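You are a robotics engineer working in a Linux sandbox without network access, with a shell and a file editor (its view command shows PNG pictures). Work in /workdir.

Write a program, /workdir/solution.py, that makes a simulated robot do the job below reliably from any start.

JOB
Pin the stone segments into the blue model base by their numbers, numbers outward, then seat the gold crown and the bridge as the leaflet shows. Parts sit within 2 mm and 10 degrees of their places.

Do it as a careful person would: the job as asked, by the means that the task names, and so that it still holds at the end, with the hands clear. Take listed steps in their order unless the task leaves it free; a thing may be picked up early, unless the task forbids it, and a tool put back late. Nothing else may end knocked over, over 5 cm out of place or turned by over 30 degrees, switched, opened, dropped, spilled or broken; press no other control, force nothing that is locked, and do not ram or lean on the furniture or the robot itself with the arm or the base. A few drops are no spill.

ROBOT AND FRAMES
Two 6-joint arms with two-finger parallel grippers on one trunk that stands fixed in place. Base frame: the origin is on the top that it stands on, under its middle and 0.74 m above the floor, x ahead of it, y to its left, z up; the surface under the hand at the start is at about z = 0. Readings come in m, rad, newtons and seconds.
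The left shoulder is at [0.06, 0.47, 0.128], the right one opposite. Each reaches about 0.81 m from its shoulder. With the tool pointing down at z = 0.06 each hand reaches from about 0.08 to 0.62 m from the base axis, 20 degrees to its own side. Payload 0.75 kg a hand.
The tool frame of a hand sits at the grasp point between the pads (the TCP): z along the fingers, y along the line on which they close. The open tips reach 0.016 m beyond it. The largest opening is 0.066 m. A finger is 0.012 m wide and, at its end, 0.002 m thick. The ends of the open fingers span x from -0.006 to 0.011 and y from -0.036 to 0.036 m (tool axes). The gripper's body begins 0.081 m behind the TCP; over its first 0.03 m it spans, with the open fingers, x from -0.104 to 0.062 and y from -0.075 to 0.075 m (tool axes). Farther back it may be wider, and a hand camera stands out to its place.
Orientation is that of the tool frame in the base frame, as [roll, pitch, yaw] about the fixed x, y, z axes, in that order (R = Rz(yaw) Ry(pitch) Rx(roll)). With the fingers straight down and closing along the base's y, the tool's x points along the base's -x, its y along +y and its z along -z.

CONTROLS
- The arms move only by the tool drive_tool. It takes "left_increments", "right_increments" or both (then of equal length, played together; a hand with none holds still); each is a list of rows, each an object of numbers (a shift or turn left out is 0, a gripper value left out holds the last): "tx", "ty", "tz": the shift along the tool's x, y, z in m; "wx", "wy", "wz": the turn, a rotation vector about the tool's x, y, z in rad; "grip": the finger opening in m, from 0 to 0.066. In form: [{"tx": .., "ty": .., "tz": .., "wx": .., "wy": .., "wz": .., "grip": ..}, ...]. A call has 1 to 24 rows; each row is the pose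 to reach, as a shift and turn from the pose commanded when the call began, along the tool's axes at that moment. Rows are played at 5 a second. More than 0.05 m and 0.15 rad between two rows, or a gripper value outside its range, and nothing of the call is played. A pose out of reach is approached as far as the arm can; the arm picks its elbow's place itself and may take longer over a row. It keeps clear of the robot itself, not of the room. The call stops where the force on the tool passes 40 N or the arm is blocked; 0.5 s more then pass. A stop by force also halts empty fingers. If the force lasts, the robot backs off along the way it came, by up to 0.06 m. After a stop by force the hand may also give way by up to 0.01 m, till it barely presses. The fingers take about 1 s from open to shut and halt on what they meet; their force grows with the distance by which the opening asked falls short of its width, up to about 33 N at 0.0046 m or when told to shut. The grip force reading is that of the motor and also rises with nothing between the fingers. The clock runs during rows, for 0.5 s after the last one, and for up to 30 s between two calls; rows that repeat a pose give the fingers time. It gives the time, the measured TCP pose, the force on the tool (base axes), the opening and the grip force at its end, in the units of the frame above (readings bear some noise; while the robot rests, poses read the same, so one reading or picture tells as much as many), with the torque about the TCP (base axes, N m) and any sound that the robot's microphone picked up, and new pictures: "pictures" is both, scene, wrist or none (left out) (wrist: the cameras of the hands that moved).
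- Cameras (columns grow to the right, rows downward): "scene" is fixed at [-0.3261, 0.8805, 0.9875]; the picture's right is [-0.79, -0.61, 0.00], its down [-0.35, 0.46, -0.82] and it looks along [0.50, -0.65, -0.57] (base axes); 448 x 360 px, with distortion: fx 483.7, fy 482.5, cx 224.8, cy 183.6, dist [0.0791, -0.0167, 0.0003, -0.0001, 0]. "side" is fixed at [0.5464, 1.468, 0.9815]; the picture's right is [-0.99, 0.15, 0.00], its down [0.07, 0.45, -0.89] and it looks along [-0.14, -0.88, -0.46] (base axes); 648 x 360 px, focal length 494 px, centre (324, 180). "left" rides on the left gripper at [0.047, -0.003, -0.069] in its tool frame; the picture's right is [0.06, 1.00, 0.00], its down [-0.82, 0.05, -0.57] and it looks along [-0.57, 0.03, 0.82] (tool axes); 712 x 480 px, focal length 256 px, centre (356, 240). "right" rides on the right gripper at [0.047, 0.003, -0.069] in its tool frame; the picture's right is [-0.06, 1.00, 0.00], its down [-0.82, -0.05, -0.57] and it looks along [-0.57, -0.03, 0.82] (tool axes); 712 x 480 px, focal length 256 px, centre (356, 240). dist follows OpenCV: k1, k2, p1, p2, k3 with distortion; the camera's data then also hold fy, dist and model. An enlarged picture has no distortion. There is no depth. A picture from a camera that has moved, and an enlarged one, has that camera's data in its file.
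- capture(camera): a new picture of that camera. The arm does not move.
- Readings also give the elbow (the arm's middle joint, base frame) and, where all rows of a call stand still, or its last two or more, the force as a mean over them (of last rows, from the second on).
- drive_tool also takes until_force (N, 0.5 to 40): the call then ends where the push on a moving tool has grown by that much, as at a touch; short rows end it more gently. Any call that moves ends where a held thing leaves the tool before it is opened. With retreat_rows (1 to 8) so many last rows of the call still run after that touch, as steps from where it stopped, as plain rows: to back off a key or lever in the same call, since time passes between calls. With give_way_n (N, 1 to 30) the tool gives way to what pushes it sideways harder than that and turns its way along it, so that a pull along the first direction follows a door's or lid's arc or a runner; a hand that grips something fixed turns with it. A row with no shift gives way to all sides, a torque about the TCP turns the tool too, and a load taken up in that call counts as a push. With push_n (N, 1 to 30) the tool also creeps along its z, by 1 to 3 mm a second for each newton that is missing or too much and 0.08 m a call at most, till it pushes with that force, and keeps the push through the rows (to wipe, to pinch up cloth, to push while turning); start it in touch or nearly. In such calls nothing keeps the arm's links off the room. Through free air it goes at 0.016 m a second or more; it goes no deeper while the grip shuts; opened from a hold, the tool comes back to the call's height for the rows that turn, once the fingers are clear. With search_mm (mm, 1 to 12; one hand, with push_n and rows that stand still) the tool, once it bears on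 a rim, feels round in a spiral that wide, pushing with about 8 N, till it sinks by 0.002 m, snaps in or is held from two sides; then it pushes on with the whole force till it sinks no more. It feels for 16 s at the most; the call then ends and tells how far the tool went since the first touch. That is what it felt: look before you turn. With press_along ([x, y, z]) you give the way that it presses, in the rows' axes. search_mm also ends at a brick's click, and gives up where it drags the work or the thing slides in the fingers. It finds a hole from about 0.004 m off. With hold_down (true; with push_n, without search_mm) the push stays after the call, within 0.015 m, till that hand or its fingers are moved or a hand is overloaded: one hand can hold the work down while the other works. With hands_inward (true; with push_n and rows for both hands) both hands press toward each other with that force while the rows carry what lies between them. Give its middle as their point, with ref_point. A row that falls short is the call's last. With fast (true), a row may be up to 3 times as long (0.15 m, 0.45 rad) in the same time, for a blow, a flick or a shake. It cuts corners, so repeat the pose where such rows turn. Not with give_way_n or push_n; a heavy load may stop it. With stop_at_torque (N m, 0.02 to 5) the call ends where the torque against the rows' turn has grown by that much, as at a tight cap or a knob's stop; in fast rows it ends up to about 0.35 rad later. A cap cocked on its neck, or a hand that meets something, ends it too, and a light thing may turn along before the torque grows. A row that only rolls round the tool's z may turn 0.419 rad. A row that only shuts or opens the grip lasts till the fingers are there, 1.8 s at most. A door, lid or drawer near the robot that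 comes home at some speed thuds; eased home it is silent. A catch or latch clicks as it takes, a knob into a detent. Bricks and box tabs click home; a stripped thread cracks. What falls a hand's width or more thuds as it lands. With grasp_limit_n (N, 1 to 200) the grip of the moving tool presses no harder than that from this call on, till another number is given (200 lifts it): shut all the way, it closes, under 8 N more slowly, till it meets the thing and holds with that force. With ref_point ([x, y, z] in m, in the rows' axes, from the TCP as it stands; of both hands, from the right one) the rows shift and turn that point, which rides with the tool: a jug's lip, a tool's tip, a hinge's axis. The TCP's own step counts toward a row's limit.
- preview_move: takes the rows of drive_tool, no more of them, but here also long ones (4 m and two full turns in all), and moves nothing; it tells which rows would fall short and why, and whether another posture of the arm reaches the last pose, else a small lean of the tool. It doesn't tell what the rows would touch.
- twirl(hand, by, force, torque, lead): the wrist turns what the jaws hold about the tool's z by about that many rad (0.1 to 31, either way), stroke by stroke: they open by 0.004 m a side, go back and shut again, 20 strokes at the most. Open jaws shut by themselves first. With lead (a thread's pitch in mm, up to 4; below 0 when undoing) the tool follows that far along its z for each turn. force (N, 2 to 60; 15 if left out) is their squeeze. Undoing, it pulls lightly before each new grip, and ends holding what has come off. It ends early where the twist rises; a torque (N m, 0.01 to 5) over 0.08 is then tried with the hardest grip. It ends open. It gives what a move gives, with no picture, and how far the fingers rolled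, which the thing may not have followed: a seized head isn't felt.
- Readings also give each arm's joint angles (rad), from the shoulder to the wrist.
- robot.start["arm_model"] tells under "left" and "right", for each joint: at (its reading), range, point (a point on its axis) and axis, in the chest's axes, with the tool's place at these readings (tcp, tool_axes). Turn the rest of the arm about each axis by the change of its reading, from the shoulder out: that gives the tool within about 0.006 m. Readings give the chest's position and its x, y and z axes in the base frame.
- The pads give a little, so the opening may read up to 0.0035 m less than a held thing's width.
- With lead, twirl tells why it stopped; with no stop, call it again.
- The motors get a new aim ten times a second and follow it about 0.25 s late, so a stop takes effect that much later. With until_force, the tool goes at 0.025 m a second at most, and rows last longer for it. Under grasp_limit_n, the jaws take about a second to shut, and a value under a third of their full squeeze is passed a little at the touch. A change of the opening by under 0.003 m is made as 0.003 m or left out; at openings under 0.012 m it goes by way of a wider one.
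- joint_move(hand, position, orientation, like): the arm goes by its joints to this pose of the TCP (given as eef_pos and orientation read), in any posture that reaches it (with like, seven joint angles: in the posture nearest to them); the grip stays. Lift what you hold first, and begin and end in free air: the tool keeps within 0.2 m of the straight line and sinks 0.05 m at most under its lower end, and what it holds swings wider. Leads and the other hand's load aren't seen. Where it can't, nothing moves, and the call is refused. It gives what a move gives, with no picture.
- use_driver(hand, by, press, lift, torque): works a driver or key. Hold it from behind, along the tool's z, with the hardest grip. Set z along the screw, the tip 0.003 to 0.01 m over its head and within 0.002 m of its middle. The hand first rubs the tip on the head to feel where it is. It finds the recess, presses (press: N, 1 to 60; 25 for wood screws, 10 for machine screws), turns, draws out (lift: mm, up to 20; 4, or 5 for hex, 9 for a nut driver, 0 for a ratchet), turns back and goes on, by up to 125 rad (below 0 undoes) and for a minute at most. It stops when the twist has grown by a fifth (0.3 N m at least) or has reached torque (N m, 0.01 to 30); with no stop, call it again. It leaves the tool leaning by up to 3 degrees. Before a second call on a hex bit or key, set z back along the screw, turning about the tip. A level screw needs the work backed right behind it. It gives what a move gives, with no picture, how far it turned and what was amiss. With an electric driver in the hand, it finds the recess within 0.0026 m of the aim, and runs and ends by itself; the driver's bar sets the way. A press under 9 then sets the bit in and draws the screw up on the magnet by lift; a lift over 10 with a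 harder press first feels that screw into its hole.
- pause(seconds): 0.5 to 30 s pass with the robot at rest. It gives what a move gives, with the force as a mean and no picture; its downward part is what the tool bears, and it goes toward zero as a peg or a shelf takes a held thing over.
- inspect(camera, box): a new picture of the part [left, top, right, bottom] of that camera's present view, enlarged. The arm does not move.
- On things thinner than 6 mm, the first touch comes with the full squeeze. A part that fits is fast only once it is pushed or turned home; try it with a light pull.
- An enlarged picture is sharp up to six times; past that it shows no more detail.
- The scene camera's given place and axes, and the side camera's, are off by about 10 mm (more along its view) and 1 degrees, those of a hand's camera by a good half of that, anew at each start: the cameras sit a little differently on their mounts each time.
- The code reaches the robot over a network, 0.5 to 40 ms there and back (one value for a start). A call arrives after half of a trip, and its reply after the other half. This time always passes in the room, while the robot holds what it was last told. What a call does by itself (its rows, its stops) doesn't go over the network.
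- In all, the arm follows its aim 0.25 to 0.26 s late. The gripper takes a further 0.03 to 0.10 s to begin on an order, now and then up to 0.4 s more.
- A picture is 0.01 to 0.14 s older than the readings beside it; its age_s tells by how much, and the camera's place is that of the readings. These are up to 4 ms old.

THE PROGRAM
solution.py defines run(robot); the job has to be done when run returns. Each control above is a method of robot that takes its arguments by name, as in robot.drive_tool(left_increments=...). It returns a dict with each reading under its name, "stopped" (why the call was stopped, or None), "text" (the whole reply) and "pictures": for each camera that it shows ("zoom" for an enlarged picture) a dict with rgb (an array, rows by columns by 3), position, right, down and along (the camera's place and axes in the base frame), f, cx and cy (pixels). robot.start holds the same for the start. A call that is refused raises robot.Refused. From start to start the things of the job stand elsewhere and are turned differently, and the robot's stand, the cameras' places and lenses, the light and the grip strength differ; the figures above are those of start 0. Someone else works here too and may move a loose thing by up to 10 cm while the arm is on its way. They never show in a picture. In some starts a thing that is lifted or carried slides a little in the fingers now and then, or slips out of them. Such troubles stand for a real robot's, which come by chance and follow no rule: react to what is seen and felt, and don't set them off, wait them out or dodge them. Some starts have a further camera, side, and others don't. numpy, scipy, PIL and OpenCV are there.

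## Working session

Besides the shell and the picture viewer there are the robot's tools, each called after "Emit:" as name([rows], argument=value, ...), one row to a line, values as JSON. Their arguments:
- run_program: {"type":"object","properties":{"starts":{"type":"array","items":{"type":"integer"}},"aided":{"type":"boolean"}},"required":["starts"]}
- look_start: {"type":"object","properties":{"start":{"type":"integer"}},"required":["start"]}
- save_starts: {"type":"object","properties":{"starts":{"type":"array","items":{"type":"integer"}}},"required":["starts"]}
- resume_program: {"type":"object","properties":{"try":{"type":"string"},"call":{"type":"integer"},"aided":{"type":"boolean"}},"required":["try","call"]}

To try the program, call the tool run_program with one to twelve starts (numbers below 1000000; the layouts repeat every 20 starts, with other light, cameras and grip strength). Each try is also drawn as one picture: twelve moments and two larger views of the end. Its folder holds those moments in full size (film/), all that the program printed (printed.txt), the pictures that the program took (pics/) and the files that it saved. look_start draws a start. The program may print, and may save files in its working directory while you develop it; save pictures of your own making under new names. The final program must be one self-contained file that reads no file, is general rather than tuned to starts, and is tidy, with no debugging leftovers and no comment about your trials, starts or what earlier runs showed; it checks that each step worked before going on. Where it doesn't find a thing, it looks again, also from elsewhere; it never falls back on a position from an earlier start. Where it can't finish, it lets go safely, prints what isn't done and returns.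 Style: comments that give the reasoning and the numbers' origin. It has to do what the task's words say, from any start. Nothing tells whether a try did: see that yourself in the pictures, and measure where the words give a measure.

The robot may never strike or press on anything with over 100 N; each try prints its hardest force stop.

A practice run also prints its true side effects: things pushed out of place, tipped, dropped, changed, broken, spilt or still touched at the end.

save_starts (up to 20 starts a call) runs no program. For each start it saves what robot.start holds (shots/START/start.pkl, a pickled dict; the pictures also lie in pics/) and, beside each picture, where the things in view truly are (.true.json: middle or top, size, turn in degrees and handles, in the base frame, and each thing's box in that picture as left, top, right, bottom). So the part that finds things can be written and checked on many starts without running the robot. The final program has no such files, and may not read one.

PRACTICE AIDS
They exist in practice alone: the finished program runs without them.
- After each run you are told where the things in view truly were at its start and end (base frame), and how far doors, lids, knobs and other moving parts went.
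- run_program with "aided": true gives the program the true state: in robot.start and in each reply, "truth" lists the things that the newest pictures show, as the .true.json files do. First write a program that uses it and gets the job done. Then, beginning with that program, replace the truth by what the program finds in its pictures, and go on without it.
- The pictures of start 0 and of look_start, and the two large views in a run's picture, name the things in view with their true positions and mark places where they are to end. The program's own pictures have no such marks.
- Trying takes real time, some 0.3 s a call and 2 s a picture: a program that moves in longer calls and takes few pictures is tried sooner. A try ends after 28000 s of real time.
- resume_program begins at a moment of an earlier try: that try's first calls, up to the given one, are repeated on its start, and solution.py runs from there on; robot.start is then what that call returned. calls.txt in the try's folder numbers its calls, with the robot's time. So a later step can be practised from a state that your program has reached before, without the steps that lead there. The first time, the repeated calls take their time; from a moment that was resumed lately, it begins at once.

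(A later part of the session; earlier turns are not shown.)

```bash
cd /workdir/dev/src; cat a_header.py b_geometry.py c_solids.py d_models.py d_parts.py
```

```text
"""Builds the dental die model with the right arm and its hand camera."""
from contextlib import suppress
from copy import copy
from dataclasses import dataclass, field
from functools import cached_property, lru_cache
from itertools import chain, islice, product

import cv2
import numpy as np
from scipy.optimize import least_squares
from scipy.spatial import ConvexHull
from scipy.spatial.transform import Rotation

MM = 0.001
DEG = np.pi / 180


# ---------------------------------------------------------------------------
# Poses (4 x 4 matrices; most helpers also take stacks of them)
# ---------------------------------------------------------------------------

def shift(x, y, z):
    pose = np.eye(4)
    pose[:3, 3] = x, y, z
    return pose


def turn(axis, angle):
    """The turn about the axis 'x', 'y' or 'z' by one angle or by an array of them."""
    angle = np.asarray(angle, float)
    i, j = {"x": (1, 2), "y": (2, 0), "z": (0, 1)}[axis]
    pose = np.tile(np.eye(4), angle.shape + (1, 1))
    pose[..., i, i] = pose[..., j, j] = np.cos(angle)
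    pose[..., j, i] = np.sin(angle)
    pose[..., i, j] = -np.sin(angle)
    return pose


def inverse(pose):
    back = np.array(pose)
    back[..., :3, :3] = np.swapaxes(pose[..., :3, :3], -1, -2)
    back[..., :3, 3] = -np.einsum("...ij,...j->...i", back[..., :3, :3], pose[..., :3, 3])
    return back


def carry(pose, points):
    """Points, given in the axes of a pose (or of each in a stack), in the outer axes."""
    points = np.asarray(points, float)
    if points.ndim == 1:
        return pose[..., :3, :3] @ points + pose[..., :3, 3]
    return points @ np.swapaxes(pose[..., :3, :3], -1, -2) + pose[..., None, :3, 3]


def nudged(pose, step):
    """The pose shifted by step[:3] and turned about its own origin by step[3:], in the outer axes."""
    moved = np.array(pose)
    moved[..., :3, :3] = Rotation.from_rotvec(step[3:]).as_matrix() @ pose[..., :3, :3]
    moved[..., :3, 3] += step[:3]
    return moved


def step_between(start, end):
    """The step with which nudged() leads from start to end."""
    spin = Rotation.from_matrix(end[..., :3, :3] @ np.swapaxes(start[..., :3, :3], -1, -2))
    return np.concatenate([end[..., :3, 3] - start[..., :3, 3], spin.as_rotvec()], -1)


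def gap_between(one, other):
    """The distance and the angle between two poses."""
    step = step_between(one, other)
    return np.linalg.norm(step[..., :3], axis=-1), np.linalg.norm(step[..., 3:], axis=-1)


def unit(vectors):
    return vectors / np.maximum(np.linalg.norm(vectors, axis=-1, keepdims=True), 1e-12)


def heading(pose):
    """The angle of a pose's x axis about the vertical."""
    return np.arctan2(pose[..., 1, 0], pose[..., 0, 0])


def levelled(pose):
    return shift(*pose[:3, 3]) @ turn("z", heading(pose))


# ---------------------------------------------------------------------------
# The right arm's kinematics (lengths and ranges as in robot.start["arm_model"])
# ---------------------------------------------------------------------------

SHOULDER = np.array([0.06, -0.47, 0.128])
UPPER_ARM, ELBOW_OFFSET, FOREARM, HAND = 0.3, 0.06, 0.3, 0.2
# The joints' ranges, less a margin. Elbow and wrist stay bent by 0.3 rad, off their singular poses.
JOINT_LOW = np.array([-1.2, -1.7, 0.52, -1.9, 0.30, -2.97])
JOINT_HIGH = np.array([2.3, 1.16, 2.95, 1.9, 2.14, 2.97])
FINGERS_DOWN = turn("y", np.pi)


def link_poses(joints):
    """The poses of the upper arm's rear corner, the elbow, the wrist and the tool."""
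    q = np.moveaxis(np.asarray(joints, float), -1, 0)
    corner = shift(*SHOULDER) @ turn("z", q[0]) @ turn("y", q[1]) @ shift(0, 0, UPPER_ARM)
    elbow = corner @ shift(ELBOW_OFFSET, 0, 0) @ turn("y", q[2])
    wrist = elbow @ shift(0, 0, FOREARM) @ turn("z", q[3]) @ turn("y", q[4])
    return corner, elbow, wrist, wrist @ turn("z", q[5]) @ shift(0, 0, HAND)


def joints_for(tool):
    """The joint angles, elbow up, for a tool pose; NaN where it is out of reach."""
    wrist = tool[..., :3, 3] - HAND * tool[..., :3, 2] - SHOULDER
    out, up = np.hypot(wrist[..., 0], wrist[..., 1]), wrist[..., 2]
    upper, slant = np.hypot(UPPER_ARM, ELBOW_OFFSET), np.arctan2(ELBOW_OFFSET, UPPER_ARM)
    cosine = (out ** 2 + up ** 2 - upper ** 2 - FOREARM ** 2) / (2 * upper * FOREARM)
    bend = np.arccos(np.where(abs(cosine) <= 1, cosine, np.nan))
    waist = np.arctan2(wrist[..., 1], wrist[..., 0])
    lean = np.arctan2(out, up) - np.arctan2(FOREARM * np.sin(bend), upper + FOREARM * np.cos(bend))
    rest = inverse(turn("z", waist) @ turn("y", lean + bend)) @ tool
    return np.stack([waist, lean - slant, bend + slant,
                     np.arctan2(rest[..., 1, 2], rest[..., 0, 2]),
                     np.arccos(np.clip(rest[..., 2, 2], -1, 1)),
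                     np.arctan2(rest[..., 2, 1], -rest[..., 2, 0])], -1)


# ---------------------------------------------------------------------------
# Solid models: what the camera's edges are matched with
# ---------------------------------------------------------------------------

class Loft:
    """A solid skinned over rings of corners (rings x corners x 3, in mm).

    Faces that meet at more than `crease` show an edge; else only the outline shows.
    `trust` weighs its edges in a fit: low where the model is only a likeness.
    """

    def __init__(self, rings, paint, crease=20 * DEG, trust=1.0, spacing=0.7):
        rings = np.asarray(rings, float) * MM
        self.paint, self.trust = paint, trust
        self.corners = rings.reshape(-1, 3)
        hull = ConvexHull(self.corners)
        self.outer_corners = self.corners[hull.vertices]
        self.planes = np.unique(hull.equations.round(6), axis=0)

        beside = np.roll(rings, -1, axis=1)
        sides = unit(np.cross(beside[1:] - rings[:-1], rings[1:] - beside[:-1]))
        caps = unit(np.cross(rings, beside).sum(1))
        faces = np.concatenate([np.broadcast_to(-caps[0], (1,) + sides.shape[1:]), sides,
                                np.broadcast_to(caps[-1], (1,) + sides.shape[1:])])
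        faces = faces * np.sign(caps[0] @ (rings[-1] - rings[0]).mean(0))
        pairs = [(rings, beside, faces[:-1], faces[1:]),
                 (rings[:-1], rings[1:], np.roll(faces[1:-1], 1, axis=1), faces[1:-1])]
        start, end, one, other = (np.concatenate([p[i].reshape(-1, 3) for p in pairs]) for i in range(4))
        sharp = (one * other).sum(1) < np.cos(crease)
        self.samples = edge_samples(start, end, one, other, sharp, spacing * MM)

    def moved(self, pose):
        other = copy(self)
        other.corners, other.outer_corners = carry(pose, self.corners), carry(pose, self.outer_corners)
        other.planes = self.planes @ inverse(pose)
        directions = (self.samples[:, 3:12].reshape(-1, 3, 3) @ pose[:3, :3].T).reshape(-1, 9)
        other.samples = np.column_stack([carry(pose, self.samples[:, :3]), directions, self.samples[:, 12]])
        return other


def edge_samples(start, end, one, other, sharp, spacing):
    """Rows of point, direction, the two faces' normals and sharpness, evenly along edges."""
    counts = np.maximum(np.round(np.linalg.norm(end - start, axis=1) / spacing), 1).astype(int)
    edge = np.repeat(np.arange(len(start)), counts)
    along = np.concatenate([(np.arange(n) + 0.5) / n for n in counts])[:, None]
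    points = start[edge] + along * (end - start)[edge]
    return np.column_stack([points, unit(end - start)[edge], one[edge], other[edge], sharp[edge]])


class Shape:
    """A rigid thing: lofts, and outlines (mm) that are cut into its upper faces."""

    def __init__(self, lofts, outlines=()):
        self.lofts = lofts
        blocks = [loft.samples for loft in lofts]
        for outline in np.asarray(outlines, float) * MM:
            up = np.tile([0.0, 0.0, 1.0], (len(outline), 1))
            blocks.append(edge_samples(outline, np.roll(outline, -1, axis=0), up, up, np.ones(len(up)), 0.7 * MM))
        samples = np.concatenate(blocks)
        self.points, self.directions, self.one, self.other = np.split(samples[:, :12], 4, axis=1)
        self.sharp = samples[:, 12] > 0
        self.owner = np.concatenate([np.full(len(b), i if i < len(lofts) else 0) for i, b in enumerate(blocks)])
        self.trust = np.array([loft.trust for loft in lofts])[self.owner]
        corners = np.concatenate([loft.outer_corners for loft in lofts])
        self.hull = ConvexHull(corners)
        self.corners = corners[self.hull.vertices]
        self.middle = (corners.min(0) + corners.max(0)) / 2
        self.radius = np.linalg.norm(corners - self.middle, axis=1).max()

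    def shown_edges(self, eye):
        """The samples that show from a point in its own axes, and the way across each edge."""
        sight = eye - self.points
        front_one, front_other = (self.one * sight).sum(1) > 0, (self.other * sight).sum(1) > 0
        shown = np.flatnonzero((front_one != front_other) | (self.sharp & front_one))
        for index, loft in enumerate(self.lofts):
            shown = shown[(self.owner[shown] == index) | ~hidden_by(loft, eye, self.points[shown], -0.05 * MM)]
        across = np.where(self.sharp[shown, None], np.cross(self.directions[shown], sight[shown]),
                          self.one[shown] + self.other[shown])
        return shown, unit(across)


def hidden_by(loft, eye, points, margin):
    """Which points the loft's hull, grown by a margin, hides from the eye."""
    at_eye = loft.planes[:, :3] @ eye + loft.planes[:, 3] - margin
    rate = (points - eye) @ loft.planes[:, :3].T
    crossing = -at_eye / np.where(rate == 0, 1e-12, rate)
    enters = np.where(rate < 0, crossing, 0).max(1)
    return enters < np.where(rate >= 0, crossing, 1).min(1).clip(max=1)


def rectangle(length, width, z):
    return [(length / 2 * i, width / 2 * j, z) for i, j in ((1, 1), (-1, 1), (-1, -1), (1, -1))]


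def rounded(length, width, corner, z):
    """A ring like a rectangle with its corners cut."""
    half = [(length / 2, width / 2 - corner), (length / 2 - corner, width / 2),
            (corner - length / 2, width / 2), (-length / 2, width / 2 - corner)]
    return [(side * x, side * y, z) for side in (1, -1) for x, y in half]


def box(x, y, z, paint="black", spacing=8.0):
    """The box that spans the ranges x, y and z (mm)."""
    return Loft([[(x[i], y[j], level) for i, j in ((1, 1), (0, 1), (0, 0), (1, 0))] for level in z], paint, spacing=spacing)


def circle(radius, z, x=0.0, y=0.0, corners=12):
    """A ring of corners that encloses a circle."""
    angles = np.arange(corners) * 2 * np.pi / corners
    radius = radius / np.cos(np.pi / corners)
    return np.column_stack([x + radius * np.cos(angles), y + radius * np.sin(angles), np.full(corners, z)])


@dataclass(eq=False)
class Thing:
    """A shape in its place, and how far the arm is to stay from it."""
    shape: Shape
    pose: np.ndarray
    margin: float = 3 * MM

    @property
    def middle(self):
        return carry(self.pose, self.shape.middle)

    def distances(self, points, reach):
        """How far points lie outside of it (a little less by its corners), up to `reach`."""
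        found = np.full(len(points), reach)
        near = np.flatnonzero(((points - self.middle) ** 2).sum(1) < (self.shape.radius + reach) ** 2)
        if len(near):
            local = carry(inverse(self.pose), points[near])
            for loft in self.shape.lofts:
                found[near] = np.minimum(found[near], (local @ loft.planes[:, :3].T + loft.planes[:, 3]).max(1))
        return found


def clearances(points, things, reach=15 * MM):
    """The room (up to `reach`) between each point and the nearest thing, beyond that thing's margin."""
    flat = points.reshape(-1, 3)
    low, high, found = flat.min(0), flat.max(0), np.full(len(flat), reach)
    for thing in things:
        if np.linalg.norm(thing.middle - np.clip(thing.middle, low, high)) < thing.shape.radius + reach + thing.margin:
            found = np.minimum(found, thing.distances(flat, reach + thing.margin) - thing.margin)
    return found.reshape(points.shape[:-1])


BASE_TOP = 30 * MM
SLOT_SIZE = (3.3, 7.54)
# The middle (mm) of each of the base's slots 1 to 9, and the way outward there (degrees).
SLOT_PLACES = [(-26.87, 18.13, -175.9), (-25.63, 7.94, -169.3), (-20.51, -7.27, -152.9),
               (-7.88, -19.97, -111.9), (6.93, -20.33, -70.9), (18.27, -11.12, -33.6),
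               (23.21, -1.04, -19.8), (25.54, 7.52, -11.1), (26.84, 17.72, -4.3)]
# A segment's axes: the origin where the pin leaves the stone, y outward, z up to the teeth.
SLOTS = {number: shift(x * MM, y * MM, 0) @ turn("z", (angle - 90) * DEG)
         for number, (x, y, angle) in enumerate(SLOT_PLACES, 1)}
HALF_OUTLINE = [(11.11, -39.26), (29.25, -29.19), (44.39, -1.93), (44.39, 30.32), (37.35, 35.39)]
BASE_OUTLINE = HALF_OUTLINE + [(-x, y) for x, y in reversed(HALF_OUTLINE)]


def slot_outline(pose):
    return carry(pose, np.array(rectangle(*SLOT_SIZE, 0)) * MM) / MM


BLUE_BLOCK = Shape([Loft([[(x, y, z) for x, y in BASE_OUTLINE] for z in (-14, 0)], "blue", spacing=1.5)])
# With the dark disc under it, and the three studs on that.
BASE = Shape(BLUE_BLOCK.lofts + [Loft([circle(56, z, corners=16) for z in (-30, -14)], "dark", spacing=50)] +
             [Loft([circle(3.5, z, x, y, 6) for z in (-14, -9)], "white", spacing=50) for x, y in ((0, 39), (-42, -18), (42, -18))])

RACK_TOP, RACK_PITCH = 18 * MM, 34 * MM


class Rack(Shape):
    """A white bar with a row of slots; its origin is the middle of its top."""

    def __init__(self, count):
        self.length = count * RACK_PITCH + 4 * MM
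        self.slots = [shift((i - (count - 1) / 2) * RACK_PITCH, 0, 0) for i in range(count)]
        super().__init__([Loft([rounded(self.length / MM, 40, 3, z) for z in (-RACK_TOP / MM, 0)], "white",
                               crease=50 * DEG, spacing=1.5)], [slot_outline(pose) for pose in self.slots])


RACKS = [Rack(4), Rack(5)]
STAND_TOP = 10 * MM


# ---------------------------------------------------------------------------
# The parts (mm and degrees), fitted to close pictures of each from several sides
# ---------------------------------------------------------------------------

# Half of the stone's cross-section, as (y, z): under teeth, under a stump, and in the gap.
PROFILE = [(8.1, 0.0), (8.1, 11.05), (5.35, 17.0)]
DIE_PROFILE = [(8.1, 0.0), (8.1, 11.1), (5.3, 16.2)]
GAP_PROFILE = [(8.1, 0.0), (8.1, 11.1), (3.6, 15.4)]
# The pin's sections: thickness, width and z.
PIN = [(2.8, 6.9, 0.0), (2.8, 6.9, -7.0), (1.2, 4.1, -11.05)]
# Kinds of tooth: half length, half width, height, how square each side view is, and the plan.
TEETH = {"molar": (4.5, 5.1, 6.7, 5.8, 4.8, 3.5), "premolar": (3.1, 4.3, 6.85, 4.7, 4.5, 2.6),
         "canine": (3.45, 3.7, 8.1, 2.85, 1.4, 2.25), "central": (3.65, 3.1, 7.9, 8.0, 0.9, 2.85),
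         "lateral": (2.8, 3.1, 7.9, 7.5, 0.9, 2.8)}
# The stumps' sections: length, width and z.
STUMPS = {"large": [(5.55, 6.3, 16.2), (3.95, 4.7, 20.35)], "small": [(4.15, 5.15, 16.2), (2.7, 3.8, 20.3)]}
# Each segment's two cut faces (x, y and turn), and what stands on it (kind, x, y and turn).
CUTS = {1: ((-4.4, -0.05, 2.4), (4.45, 0.0, -1.4)), 2: ((-4.8, -0.15, 4.6), (4.85, -0.15, -4.3)),
        3: ((-10.05, -1.4, 19.8), (10.3, -1.1, -11.5)), 4: ((-6.95, -1.2, 20.7), (7.0, -1.2, -20.4)),
        5: ((-6.95, -1.25, 20.9), (7.0, -1.2, -20.1)), 6: ((-6.8, -0.75, 10.4), (6.8, -0.75, -15.6)),
        7: ((-3.4, -0.1, 4.4), (3.45, -0.1, -3.9)), 8: ((-4.4, -0.1, 3.2), (4.45, -0.15, -5.0)),
        9: ((-4.85, -0.05, 1.8), (4.85, -0.1, -2.9))}
TOPS = {1: [("molar", 0.0, 0.0, 0.0)], 2: [("large", 0.0, 0.0, 0.0)],
        3: [("premolar", 7.35, -0.55, -8.0), ("premolar", 0.45, -0.1, -1.0), ("canine", -6.85, -0.7, 11.0)],
        4: [("lateral", 4.2, -0.45, -12.0), ("central", -3.35, -0.3, 10.0)],
        5: [("central", 3.35, -0.3, -10.0), ("lateral", -4.2, -0.45, 12.0)],
        6: [("canine", 3.55, -0.15, -6.0), ("premolar", -3.75, -0.3, 6.0)],
        7: [("small", 0.0, 0.0, 0.0)], 8: [], 9: [("large", 0.0, 0.0, 0.0)]}
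# The crown and the bridge's three teeth: sections (half length, half width, z) from the rim up.
MOLAR_CAP = [(4.55, 4.8, 0.0), (4.95, 5.35, 3.5), (4.8, 5.1, 5.65), (4.35, 4.4, 7.2), (2.7, 2.8, 7.9)]
CAPS = {2: MOLAR_CAP, 9: MOLAR_CAP,
        7: [(3.15, 3.95, 0.0), (3.35, 4.45, 3.6), (3.3, 4.15, 5.65), (2.9, 3.6, 7.1), (1.8, 3.0, 7.9)],
        8: [(4.2, 4.75, 0.0), (4.55, 5.35, 3.5), (4.5, 5.0, 5.75), (4.0, 4.35, 7.3), (2.5, 2.7, 7.9)]}
# The stand: its plate's length, width and thickness, how high the posts reach, their
# lengths and widths, and where (x, y and turn) the crown and the bridge sit.
PLATE = (100.5, 40.1, 9.7, 22.0)
POSTS = {2: (8.0, 8.75), 7: (6.1, 7.8), 9: (8.0, 8.75)}
SEATS = {"crown": (28.2, 0.0, 0.0), "bridge": (-20.2, 0.0, 0.0)}


def placed(rings, x, y, angle):
    return carry(shift(x, y, 0) @ turn("z", angle * DEG), np.reshape(rings, (-1, 3))).reshape(np.shape(rings))


def oval(length, width, squareness, z):
    angles = (np.arange(16) + 0.5) * np.pi / 8
    ring = np.column_stack([np.cos(angles), np.sin(angles)])
    ring /= (abs(ring) ** squareness).sum(1, keepdims=True) ** (1 / squareness)
    return np.column_stack([ring * (length, width), np.full(16, z)])


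def stone_body(profile, cuts):
    """The cross-section, swept in an arc from one cut face through the pin's axis to the other."""
    ring = [(0, y, z) for y, z in profile] + [(0, -y, z) for y, z in reversed(profile)]
    arc = np.polyfit((-1, 0, 1), (cuts[0], (0, 0, 0), cuts[1]), 2)
    return Loft([placed(ring, *np.polyval(arc, along)) for along in np.linspace(-1, 1, 5)], "stone")


def top_piece(kind, x, y, angle):
    if kind in STUMPS:
        return Loft(placed([rounded(length, width, 0.5, z) for length, width, z in STUMPS[kind]], x, y, angle),
                    "red", crease=60 * DEG, trust=0.7)
    length, width, height, square_x, square_y, plan = TEETH[kind]
    rings = [oval(length * np.sqrt(1 - (0.98 * share) ** square_x), width * np.sqrt(1 - (0.98 * share) ** square_y),
                  plan, PROFILE[2][1] + share * height) for share in (0, 0.3, 0.55, 0.75, 0.9, 1)]
    return Loft(placed(rings, x, y, angle), "stone", crease=np.pi, trust=0.4, spacing=1.2)


def segment_shape(number):
    return Shape([stone_body(GAP_PROFILE if number == 8 else DIE_PROFILE if number in (2, 7, 9) else PROFILE, CUTS[number]),
                  Loft([rectangle(*section) for section in PIN], "brass", crease=15 * DEG)] +
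                 [top_piece(*top) for top in TOPS[number]])


# Each cap covers the segments with these numbers, and has the axes of the middle one.
COVERS = {"crown": (2,), "bridge": (7, 8, 9)}


def over_segment(name, number, rings):
    """Rings that are given over a segment, in the axes of the cap that covers it."""
    covered = COVERS[name]
    pose = inverse(SLOTS[covered[len(covered) // 2]]) @ SLOTS[number]
    return placed(rings, *pose[:2, 3] / MM, heading(pose) / DEG)


def cap_shape(name):
    return Shape([Loft(over_segment(name, number, [oval(length, width, 3.2, z) for length, width, z in CAPS[number]]),
                       "gold" if name == "crown" else "white", crease=np.pi) for number in COVERS[name]])


def stand_shape():
    length, width, top, post_top = PLATE
    posts = [placed(over_segment(name, number, [rectangle(*POSTS[number], z) for z in (top, post_top)]), *SEATS[name])
             for name in COVERS for number in COVERS[name] if number in POSTS]
    return Shape([Loft([rounded(length, width, 2.5, z) for z in (1, top)], "dark", crease=50 * DEG, spacing=1.5)] +
                 [Loft(rings, "black") for rings in posts])


SEGMENTS = {number: segment_shape(number) for number in CUTS}
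PARTS = {**SEGMENTS, **{name: cap_shape(name) for name in COVERS}}
STAND = stand_shape()
ON_STAND = {name: shift(x * MM, y * MM, PLATE[3] * MM) @ turn("z", angle * DEG) for name, (x, y, angle) in SEATS.items()}
ON_BASE = {**SLOTS, "crown": SLOTS[2] @ shift(0, 0, DIE_PROFILE[2][1] * MM), "bridge": SLOTS[8] @ shift(0, 0, DIE_PROFILE[2][1] * MM)}


@lru_cache(maxsize=None)
def model_with(seated):
    """The base's top with the named parts in it. The fingers may hide most of its outline, but not all of those too."""
    top = Loft([[(x, y, z) for x, y in BASE_OUTLINE] for z in (-0.05, 0)], "blue", spacing=1.5)
    parts = [loft.moved(ON_BASE[name]) for name in seated for loft in PARTS[name].lofts if loft.paint != "brass"]
    return Shape([top] + parts, [slot_outline(pose) for pose in SLOTS.values()])


# The numbers on the outer faces, in squares of half a millimetre, centred 5.6 mm above the foot.
DIGIT_ROWS = """
    ....++.... ...+##+... ...+##+... .....+++.. .++#####+. ....+++... .########. ...+##+... ...+##+...
    ..+###+... .+######+. ..######+. ....+###.. .#######+. ..+#####.. .########. .+######+. .+######..
    .#####+... .###..###. .###..###. ....####.. .##+...... .+##+.##+. ......+##. .###..###. .###.+##+.
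    .#..##+... .##...+##. .##...+##. ...+#+##.. .##+...... .##+...+.. ......##+. .##+..+##. .##...+##.
    ....##+... ......+##. ......+##. ...##.##.. .##++++... .##....... .....+##.. .##+..+##. .##...+##.
    ....##+... ......##+. ....+###.. ..##..##.. .#######.. .##+####.. .....##... ..######.. .##+..+##.
    ....##+... ....+###.. ....###+.. .+#+..##.. .###++###. .###++###. ....##+... ..+#####.. .###++###.
    ....##+... ...+###... .....+###. .##...##.. .++...+##. .##+..+##. ...+##.... .##+..+##. ..####+##.
    ....##+... ..+##+.... .......##. +##+####++ .......##+ .##....##. ...###.... +##....##+ ...++..##.
    ....##+... .+##+..... .+#....##+ ########## .++....##+ .##+..+##. ...##+.... +##....##+ ..+...+##.
    ....##+... .###...... .###..+##. ......##+. .##+..###. .###..###. ...##..... .##+..+##. .###.+##+.
    .########. +########+ .+######+. ......##.. .+######+. ..######+. ..+##..... .+######+. .+######..
    .++++++++. .########. ..++##++.. ......##.. ..++##+... ...+##+... ..+++..... ...+##+... ...+#++...
""".split()
DIGITS = {number: np.array([[".+#".index(mark) for mark in row] for row in DIGIT_ROWS[number - 1::9]], np.float32)
          for number in SEGMENTS}
```

```bash
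cd /workdir/dev/src; cat d_robot_model.py g_arm.py h_room.py
```

```text
# ---------------------------------------------------------------------------
# The robot's own shapes (mm), measured in the hand cameras' pictures
# ---------------------------------------------------------------------------

WIDE_OPEN = 66 * MM
FINGER_TIP = np.array([3.8, 0, 15.3]) * MM      # the middle of the tips' edge, in the tool's axes
# Sections of a finger: z, least and greatest x, inner and outer face beyond half the opening.
FINGER_SECTIONS = [(15.3, -1.26, 8.86, 0.0, 1.56), (-12, -10.8, 14.3, 2.9, 13.6),
                   (-54, -30, 32, 5.0, 28), (-75, -30, 32, 5.0, 28)]
HAND_BODY = [box((-25, 25), (-76, 76), (-105, -75)),        # the fingers' rail
             box((47, 69), (-10, 14), (-89, -67)),          # the camera
             box((-110, -25), (-23, 23), (-150, -103)),     # the housing opposite
             box((-35, 45), (-35, 35), (-200, -105))]       # the gripper's motor


def finger_rings(opening, side, sections):
    return [[(x, side * (opening / MM / 2 + y), z) for x, y in ((low, inner), (high, inner), (high, outer), (low, outer))]
            for z, low, high, inner, outer in sections]


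@lru_cache(maxsize=None)
def fingers(opening):
    """The fingers' ends, whose outline shows where the camera sits."""
    shape = Shape([Loft(finger_rings(opening, side, FINGER_SECTIONS[:2]), "black", crease=np.pi, spacing=1.0)
                   for side in (-1, 1)])
    # Where the model is cut off, the real fingers go on.
    shape.trust = shape.trust * (shape.points[:, 2] > (FINGER_SECTIONS[1][0] + 0.5) * MM)
    return shape


@lru_cache(maxsize=None)
def hand_shape(opening):
    return Shape([Loft(finger_rings(opening, side, FINGER_SECTIONS[:3]), "black", spacing=50) for side in (-1, 1)])


@lru_cache(maxsize=None)
def hand_points(opening):
    """Points all over the hand, closest together at the fingertips."""
    levels = [16.3, 13.5, 10, 7, 4, 0, -4, -8, -12, -18, -25, -33, -42, -54, -66]
    # The fingers' stated width and length are a millimetre more all round than their outline shows.
    table = np.array(FINGER_SECTIONS[::-1]) + (1, -1, 1, 0, 0)
    sections = np.column_stack([np.interp(levels, table[:, 0], column) for column in table.T])
    rings = np.concatenate([finger_rings(opening, side, sections) for side in (-1, 1)]) * MM
    between = (rings + np.roll(rings, 1, axis=1)) / 2
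    return np.concatenate([rings.reshape(-1, 3), between.reshape(-1, 3)] +
                          [part for loft in HAND_BODY for part in (loft.corners, loft.samples[:, :3])])


def allowance(points):
    """How much of the usual margin each point of the hand may use up: the tips are placed most exactly."""
    return 2.3 * MM * np.clip(1 - (FINGER_TIP[2] - points[:, 2]) / (50 * MM), 0, 1)


LINK_RADIUS = 45 * MM
FOOT_RADIUS = 108 * MM
# The margins are those from which preview_move lets the hand pass.
OWN_PARTS = [
    Thing(Shape([Loft([circle(FOOT_RADIUS / MM - 3, z, corners=16) for z in (0, 22)], "black", spacing=50)]),
          shift(*SHOULDER[:2], 0), 7 * MM),
    Thing(Shape([Loft([circle(60, 0), circle(55, 175)], "black", spacing=50)]), shift(*SHOULDER[:2], 0), 22 * MM),
    Thing(Shape([Loft([circle(46, 0), circle(46, 45)], "black", spacing=50),
                 Loft([circle(36, 45), circle(32, 110), circle(32, 600, x=-150)], "black", spacing=50)]),
          np.eye(4), 4 * MM)]


# ---------------------------------------------------------------------------
# The arm: calibrated readings, and moves that allow for the joints' friction
# ---------------------------------------------------------------------------

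class Trouble(Exception):
    """A step has not worked; the caller looks again and plans anew."""


class NoWay(Trouble):
    """A move can't be made as planned; all is still where it was, so a new plan will do."""


class Short(Trouble):
    """The robot has ended a move early to keep clear of itself."""


class Lost(Trouble):
    """A thing is not where it was last seen."""

    def __init__(self, thing):
        super().__init__("something is no longer in its place")
        self.thing = thing


def read_tool(reply, hand="right"):
    pose = shift(*reply[hand + "_eef_pos"])
    pose[:3, :3] = Rotation.from_euler("xyz", reply[hand + "_orientation"]).as_matrix()
    return pose


def as_rows(poses, grip):
    """Rows for drive_tool from poses in the axes of the pose commanded so far."""
    steps = step_between(np.eye(4), poses)
    for last, spin in zip(steps[:, 3:], steps[1:, 3:]):
        # Past half a turn the rotation vector has to go on growing, or the row would lead back the other way.
        longer = spin - 2 * np.pi * unit(spin)
        if spin.any() and np.linalg.norm(longer - last) < np.linalg.norm(spin - last):
            spin[:] = longer
    return [dict(zip(("tx", "ty", "tz", "wx", "wy", "wz"), step.tolist()), grip=float(grip)) for step in steps]


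def read_camera(data):
    pose = shift(*data["position"])
    pose[:3, :3] = Rotation.from_matrix(np.column_stack([data["right"], data["down"], data["along"]])).as_matrix()
    return pose


def straight(start, end, spacing=4 * MM):
    """Poses on the straight way from start to end, both included."""
    step = step_between(start, end)
    count = int(max(np.linalg.norm(step[:3]) / spacing, np.linalg.norm(step[3:]) / 0.05)) + 2
    return np.array([nudged(start, share * step) for share in np.linspace(0, 1, count)])


def evenly(aims, pace):
    """Joint angles on the way through the given ones, with the hand at most `pace` (m) and 0.13 rad apart."""
    fine = np.vstack([aims[0], *(np.linspace(a, b, 2 + int(abs(b - a).max() / 0.01))[1:] for a, b in zip(aims, aims[1:]))])
    poses = link_poses(fine)[3]
    distance, angle = gap_between(poses[:-1], poses[1:])
    progress = np.r_[0, np.cumsum(np.maximum(distance / pace, angle / 0.13) + 1e-9)]
    marks = np.linspace(0, progress[-1], int(progress[-1]) + 2)[1:]
    return np.column_stack([np.interp(marks, progress, column) for column in fine.T])


def park_left_arm(robot):
    """Takes the idle left hand, level as it is, out of the right arm's half of the table."""
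    here = read_tool(robot.start, "left")
    if here[1, 3] < 0.35:
        goal = shift(0.3 - here[0, 3], 0.4 - here[1, 3], 0.02) @ here
        robot.drive_tool(left_increments=as_rows(inverse(here) @ straight(here, goal, 0.035)[1:], WIDE_OPEN))


class Arm:
    # A joint moves only when its aim leads it by so much (rad): backward in the first row,
    # forward in the second. These were read in small steps to and fro, and are adapted on the way.
    LEADS = np.array([[-3.0, -18.0, -6.5, -2.5, -6.0, -3.5], [3.0, 11.0, 6.5, 2.5, 5.0, 3.5]]) * 1e-3
    # The shoulder's leads change with the arm's reach beyond 0.3 m, in rad per metre.
    LEADS_BY_REACH = np.array([[0, -0.07, 0, 0, 0, 0], [0, -0.02, 0, 0, 0, 0]])
    # Every step of a joint scatters by about this much, so smaller ones are not worth making.
    LEAST_STEP = np.array([0.8, 1.0, 1.0, 1.2, 1.2, 2.0]) * 1e-3

    def __init__(self, robot):
        self.robot = robot
        self.offsets = np.zeros(6)
        self.note(robot.start)
        self.lens = robot.start["pictures"]["right"]
        self.given_camera = self.camera = inverse(read_tool(robot.start)) @ read_camera(self.lens)
        self.grip = WIDE_OPEN
        self.load = np.zeros((0, 3))    # the corners of what the hand holds, in its axes
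        self.learnt = np.zeros((2, 6))
        self.guess_aim()

    def guess_aim(self):
        """Rows count from the pose commanded last, which is not known at the start or after a stop."""
        self.aim, self.aim_is_known = self.reading + self.leads(self.reading).mean(0), False

    def fix_aim(self):
        """Commands a guessed aim outright, which moves the hand by some millimetres at most."""
        tool = link_poses(self.aim)[3]
        if not self.aim_is_known:
            with suppress(self.robot.Refused):
                self.note(self.robot.joint_move(hand="right", position=tool[:3, 3].tolist(), like=self.reply["right_joint angles"],
                                                orientation=Rotation.from_matrix(tool[:3, :3]).as_euler("xyz").tolist()))
                self.aim_is_known = not self.reply["stopped"]
                dev("AIM", ((self.aim - self.reading) * 1e3).round(), self.reply["stopped"])  # dev

    def leads(self, joints):
        _, _, wrist, tool = link_poses(joints)
        reach = np.linalg.norm((0.7 * wrist + 0.3 * tool)[..., :2, 3] - SHOULDER[:2], axis=-1)
        return self.LEADS + self.learnt + self.LEADS_BY_REACH * (reach - 0.3)[..., None, None]

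    def note(self, reply):
        self.reply = reply
        self.reading = joints_for(read_tool(reply))
        self.opening = reply["right_gripper_width"]

    @property
    def joints(self):
        return self.reading + self.offsets

    @property
    def pose(self):
        return link_poses(self.joints)[3]

    def camera_pose(self, reading):
        return link_poses(reading + self.offsets)[3] @ self.camera

    def rows_to(self, aims):
        return as_rows(inverse(link_poses(self.aim)[3]) @ link_poses(aims)[3], self.grip)

    def send(self, aims, **options):
        """Plays joint aims as rows, 24 in a call."""
        for first in range(0, len(aims), 24):
            self.note(self.robot.drive_tool(right_increments=self.rows_to(aims[first:first + 24]), **options))
            self.aim, stopped = aims[first:first + 24][-1], self.reply["stopped"]
            # A row that falls short ends the call without a stop.
            if stopped or "out of reach" in self.reply["text"] or not (abs(self.aim - self.reading) < 0.2).all():
                dev("STOP", np.round(self.aim, 2), np.round(self.reading, 2), [l for l in self.reply["text"].split("\n") if not l.startswith(("left_", "right_", "chest", "time"))])  # dev
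                self.guess_aim()
                raise Trouble(stopped) if stopped else Short("a row fell short")

    def preview(self, path):
        """What the robot says to a way through true joint angles; it has its own idea of its body."""
        aims = path[np.linspace(0, len(path) - 1, min(len(path), 24)).round().astype(int)] - self.offsets
        text = self.robot.preview_move(right_increments=self.rows_to(aims + self.leads(aims).mean(1)))["text"]
        if "fall short" in text: dev("PREVIEW", text[:200], np.round(aims[[0, len(aims) // 2, -1]], 2).tolist())  # dev
        return text

    def follow(self, legs, pace=0.04, learn=True):
        """Moves through true joint angles, with aims that lead the joints as friction needs."""
        rows, goal = [self.aim], self.reading
        for leg in legs:
            goals = np.vstack([goal, leg - self.offsets])
            steps, goal = np.diff(goals, axis=0), goals[-1]
            # The first aim only takes up the slack, so that all joints then start together.
            ways = (np.sign(steps) * (abs(steps) > 1e-4) * (np.ptp(goals, axis=0) > self.LEAST_STEP))[[0, *range(len(steps))]]
            leads = self.leads(goals)
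            aims = goals + leads.mean(1) + ways * (leads[:, 1] - leads.mean(1))
            # The arm is 0.25 s late, so it gets two rows to arrive, or it would cut the corner.
            rows += [*evenly(np.vstack([rows[-1], aims]), pace), aims[-1], aims[-1]]
        # The last row eases off, lest the joints creep on.
        self.send(np.array(rows[1:] + [goal + leads[-1].mean(0)]))
        if learn and self.aim_is_known:
            change = (0.4 * (goal - self.reading) * abs(ways[-1])).clip(-0.006, 0.006)
            # A part of it holds for the other way too: the middle between the leads drifts.
            self.learnt += change * np.where(ways[-1] == np.array([[-1], [1]]), 1.0, 0.7)

    def slide(self, goal, pace=0.012, learn=True):
        """Moves the hand straight to a pose nearby."""
        path = joints_for(straight(self.pose, goal, 0.015)[1:])
        if not np.isfinite(path).all() or abs(path - self.joints).max() > 0.9:
            raise NoWay("the pose is out of reach")
        self.follow([path], pace, learn)

    def settle(self, goal, frame, tolerance, tries=8):
        """Corrects the pose until a frame that rides on the hand is within a tolerance on each of its axes."""
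        for _ in range(tries):
            if (abs((inverse(goal @ frame) @ self.pose @ frame)[:3, 3]) < tolerance).all():
                return True
            self.slide(goal)
        return False

    def has_lost_load(self):
        """Whether the fingers, told to shut, have met (the thinnest part is 7 mm thick)."""
        return self.grip == 0 and self.opening < 3.5 * MM

    def set_grip(self, opening, **options):
        self.grip = min(opening, WIDE_OPEN)
        self.send(np.array([self.aim, self.aim]), **options)

    def look(self, points=None):
        """A new picture, enlarged (six times at most) to what holds the given points."""
        if points is None:
            data = self.robot.capture(camera="right")["pictures"]["right"]
        else:
            whole = Picture(self.lens, self.camera_pose(self.reading))
            pixels = whole.pixels(np.asarray(points))
            half = np.clip((np.ptp(pixels, axis=0) / whole.size).max() / 2, 1 / 12, 1 / 2) * whole.size
            middle = np.clip((pixels.min(0) + pixels.max(0)) / 2, half, whole.size - half)
            frame = np.r_[middle - half, middle + half].round().astype(int).tolist()
            data = self.robot.inspect(camera="right", box=frame)["pictures"]["zoom"]
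        picture = Picture(data, self.camera_pose(self.reading))
        picture.reading, picture.opening, picture.hand, picture.load = self.reading, self.opening, self.pose, self.load
        return picture


# ---------------------------------------------------------------------------
# Moving about without touching anything
# ---------------------------------------------------------------------------

def orientations(yaws, pitches, rolls):
    """Every orientation of a hand that points down, turned and leant by the given angles."""
    yaw, pitch, roll = np.array(list(product(yaws, pitches, rolls))).T
    return turn("z", yaw) @ turn("y", pitch) @ turn("x", roll) @ FINGERS_DOWN


TABLE_MARGIN = 3 * MM
HUB = shift(0.3, -0.27, 0.17) @ turn("z", 0.7) @ FINGERS_DOWN      # far from every joint's end, and from wall and mast


def within_limits(joints):
    return ((joints > JOINT_LOW) & (joints < JOINT_HIGH)).all(-1)


def bearing(point):
    """The direction in which a point lies from the shoulder."""
    return np.arctan2(point[1] - SHOULDER[1], point[0] - SHOULDER[0])


class Mover:
    """Plans and makes the arm's free moves among the things of a Scene."""

    CRUISE_HEIGHT = 72 * MM     # a finished model is 55 mm tall, and nothing loose is taller

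    def __init__(self, arm, scene):
        self.arm, self.scene = arm, scene
        self.failures = np.zeros((0, 6))        # postures in which something went wrong, or to which no way was found
        self.random = np.random.default_rng(0)

    def possible(self, joints):
        """Which postures keep the joints in range and the links off the wall."""
        links = np.stack([pose[..., 1, 3] for pose in link_poses(joints)[:3]])
        return within_limits(joints) & (links.min(0) > self.scene.wall + LINK_RADIUS)

    def note_failure(self, joints):
        self.failures = np.vstack([self.failures[-30:], joints])

    def failures_near(self, joints):
        return (abs(joints[..., None, :] - self.failures).max(-1) < 0.15).sum(-1)

    def is_allowed(self, pose, margin):
        """Whether the robot would let the hand come down to a pose, and a margin nearer to its shoulder."""
        nearer = shift(*margin * unit(SHOULDER[:2] - pose[:2, 3]), 0) @ pose
        stations = np.array([self.arm.joints, joints_for(HUB), *joints_for(np.array([shift(0, 0, 30 * MM) @ pose, nearer]))])
        path = np.vstack([np.linspace(a, b, 9)[1:] for a, b in zip(stations, stations[1:])])
        return np.isfinite(path).all() and "no clear posture" not in self.arm.preview(path)

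    def room(self, joints, opening=None, ignore=(), loaded=True):
        """The least room (m) that the hand and its load have in any of these postures."""
        joints = np.atleast_2d(joints)
        if not self.possible(joints).all():
            return -1.0
        corner, _, _, tool = link_poses(joints)
        local = self.points(opening, loaded)
        points = carry(tool, local)
        along = (corner[:, :3, 3] - SHOULDER)[:, None] / UPPER_ARM
        beside = points - SHOULDER - along * ((points - SHOULDER) * along).sum(-1, keepdims=True).clip(0, UPPER_ARM)
        things = [thing for thing in OWN_PARTS + self.scene.things if thing not in ignore]
        near = np.minimum(clearances(points, things), points[..., 2] - TABLE_MARGIN) + allowance(local)
        return min(near.min(), points[..., 1].min() - self.scene.wall - 8 * MM,
                   np.linalg.norm(beside, axis=-1).min() - LINK_RADIUS - 10 * MM)

    def points(self, opening=None, loaded=True):
        hand = hand_points(round(self.arm.opening if opening is None else opening, 3))
        return np.vstack([hand, self.arm.load]) if loaded else hand

    def lowest(self, pose):
        return (pose[..., 2, :3] @ self.points().T + pose[..., 2, 3:]).min()

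    def open_wide(self):
        """Opens the empty hand as far as there is room, which frees the camera's view."""
        arm = self.arm
        for opening in (WIDE_OPEN, 50 * MM, 36 * MM):
            if opening < arm.grip + 3 * MM or len(arm.load):
                break
            if min(self.room(arm.joints, each) for each in np.linspace(arm.opening, opening, 4)) > MM:
                arm.set_grip(opening)

    def ascent(self, pose, extra, wanted):
        """The postures up from a pose to above the cruising height, as far as they are possible.

        Where there is no room straight up, as by the mast, they drift toward the table's open middle.
        """
        rise = extra + max(self.CRUISE_HEIGHT - self.lowest(pose), 0)
        for drift in (0, 0.03, 0.08):
            path = joints_for(straight(pose, shift(*drift * unit(HUB[:2, 3] - pose[:2, 3]), rise) @ pose, 0.01))
            path = path[np.r_[True, self.possible(path[1:]).cumprod() > 0]]
            if len(path) == 1 or self.has_room(path, wanted):
                return path
        return path[:1]

    def ways_to(self, goal, wanted):
        """Legs of joint angles with room: up, across and down, ever higher and farther round."""
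        ends, extras = {}, (0, 0.025, 0.06, 0.11)
        plain = [(extra, pull, 0) for extra in extras for pull in (0, 0.5, 1)]
        for extra, pull, scatter in plain + [(extra, self.random.uniform(), 0.4) for extra in 30 * extras]:
            if extra not in ends:
                ends[extra] = [self.ascent(pose, extra, wanted) for pose in (self.arm.pose, goal)]
            up, down = ends[extra]
            across = np.linspace(up[-1], down[-1], 4)
            across[1:3, 1:5] += pull * (joints_for(HUB) - across[1:3])[:, 1:5]
            across[1:3] += scatter * self.random.normal(size=(2, 6))
            across = np.vstack([up[-1], *(np.linspace(a, b, 2 + int(abs(b - a).max() / 0.06))[1:] for a, b in zip(across, across[1:]))])
            floor = min(self.CRUISE_HEIGHT, *(self.lowest(link_poses(path[-1])[3]) for path in (up, down)))
            if self.possible(across[2:]).all() and self.lowest(link_poses(across)[3]) > floor - 4 * MM:
                legs = [leg for leg in (up, across, down[::-1]) if np.ptp(leg, axis=0).max() > 1e-3]
                if all(self.has_room(leg, wanted) for leg in legs):
                    yield legs

    def travel(self, goal):
        """Takes the hand to a pose, with a centimetre of room on the way if that can be had."""
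        self.arm.fix_aim()
        if self.possible(joints_for(goal)):
            with suppress(Short):
                for legs in chain(islice(self.ways_to(goal, 10 * MM), 3), islice(self.ways_to(goal, 0), 2)):
                    if not legs:
                        return
                    if "fall short" not in self.arm.preview(np.vstack(legs)):
                        return self.arm.follow([leg[1:] for leg in legs])
        self.note_failure(np.nan_to_num(joints_for(goal)))
        raise NoWay("there is no clear way")

    def has_room(self, leg, wanted):
        """Whether a leg has the wanted room, or hardly less than its ends have."""
        needed = np.clip(min(self.room(leg[0]), self.room(leg[-1])) - 1.5 * MM, -3 * MM, wanted)
        # The first postures of all only lead away from where the hand is already.
        onward = leg[min(2, len(leg) - 1):]
        return self.room(onward[::5]) >= needed and self.room(onward) >= needed

    def viewpoints(self, point, sight, distance):
        """Hand poses from which the camera sees a point, as nearly as may be along `sight`."""
        arm = self.arm
        poses = orientations(bearing(point) + np.linspace(-2.9, 2.9, 25), np.arange(-0.9, 0.8, 0.15), (-0.45, 0, 0.45))
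        # The point may show anywhere from straight ahead of the camera to between the fingers, if these are empty.
        aside, farther = np.array(list(product((-0.25, -0.1) if len(arm.load) else (0.1, 0.3, 0.5), (0, 0.02, 0.05, 0.09)))).T
        lines = np.column_stack([-np.sin(aside), 0 * aside, np.cos(aside)])
        places = arm.camera[:3, 3] + lines * (distance + farther)[:, None]
        poses = np.repeat(poses[:, None], len(lines), 1)
        poses[..., :3, 3] = point - np.einsum("nmij,mj->nmi", poses[..., :3, :3], places)
        sights = np.einsum("nmij,mj->nmi", poses[..., :3, :3], lines)
        joints = joints_for(poses)
        cost = (np.arccos(np.clip(sights @ unit(np.asarray(sight, float)), -1, 1)) + 5 * farther
                + 0.05 * abs(joints - arm.joints).sum(-1) + 0.15 * (1 + poses[..., 2, 2]) + 0.3 * self.failures_near(joints))
        usable = self.possible(joints)
        for pose in poses[usable][np.argsort(cost[usable])[:1500]]:
            if self.lowest(pose) > 22 * MM and self.room(joints_for(pose)) > 8 * MM:
                yield pose

    def look_from(self, point, sight, distance, subjects=()):
        """Moves the camera to see a point, with nothing but the subjects in between."""
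        others = [thing for thing in self.scene.things + OWN_PARTS
                  if thing not in subjects and thing.distances(point[None], 1.0)[0] > 0]
        failures = 0
        for pose in self.viewpoints(point, sight, distance):
            line = np.linspace(point, (pose @ self.arm.camera)[:3, 3], 40)[3:]
            if all(thing.distances(line, 10 * MM).min() > 3 * MM for thing in others):
                try:
                    return self.travel(pose)
                except NoWay:
                    failures += 1
                    if failures > 4:
                        break
        raise NoWay("there is no place to look from")


def sight_line(azimuth, slant):
    """The direction of a look toward an azimuth, `slant` off straight down."""
    return np.array([np.cos(azimuth) * np.sin(slant), np.sin(azimuth) * np.sin(slant), -np.cos(slant)])
```

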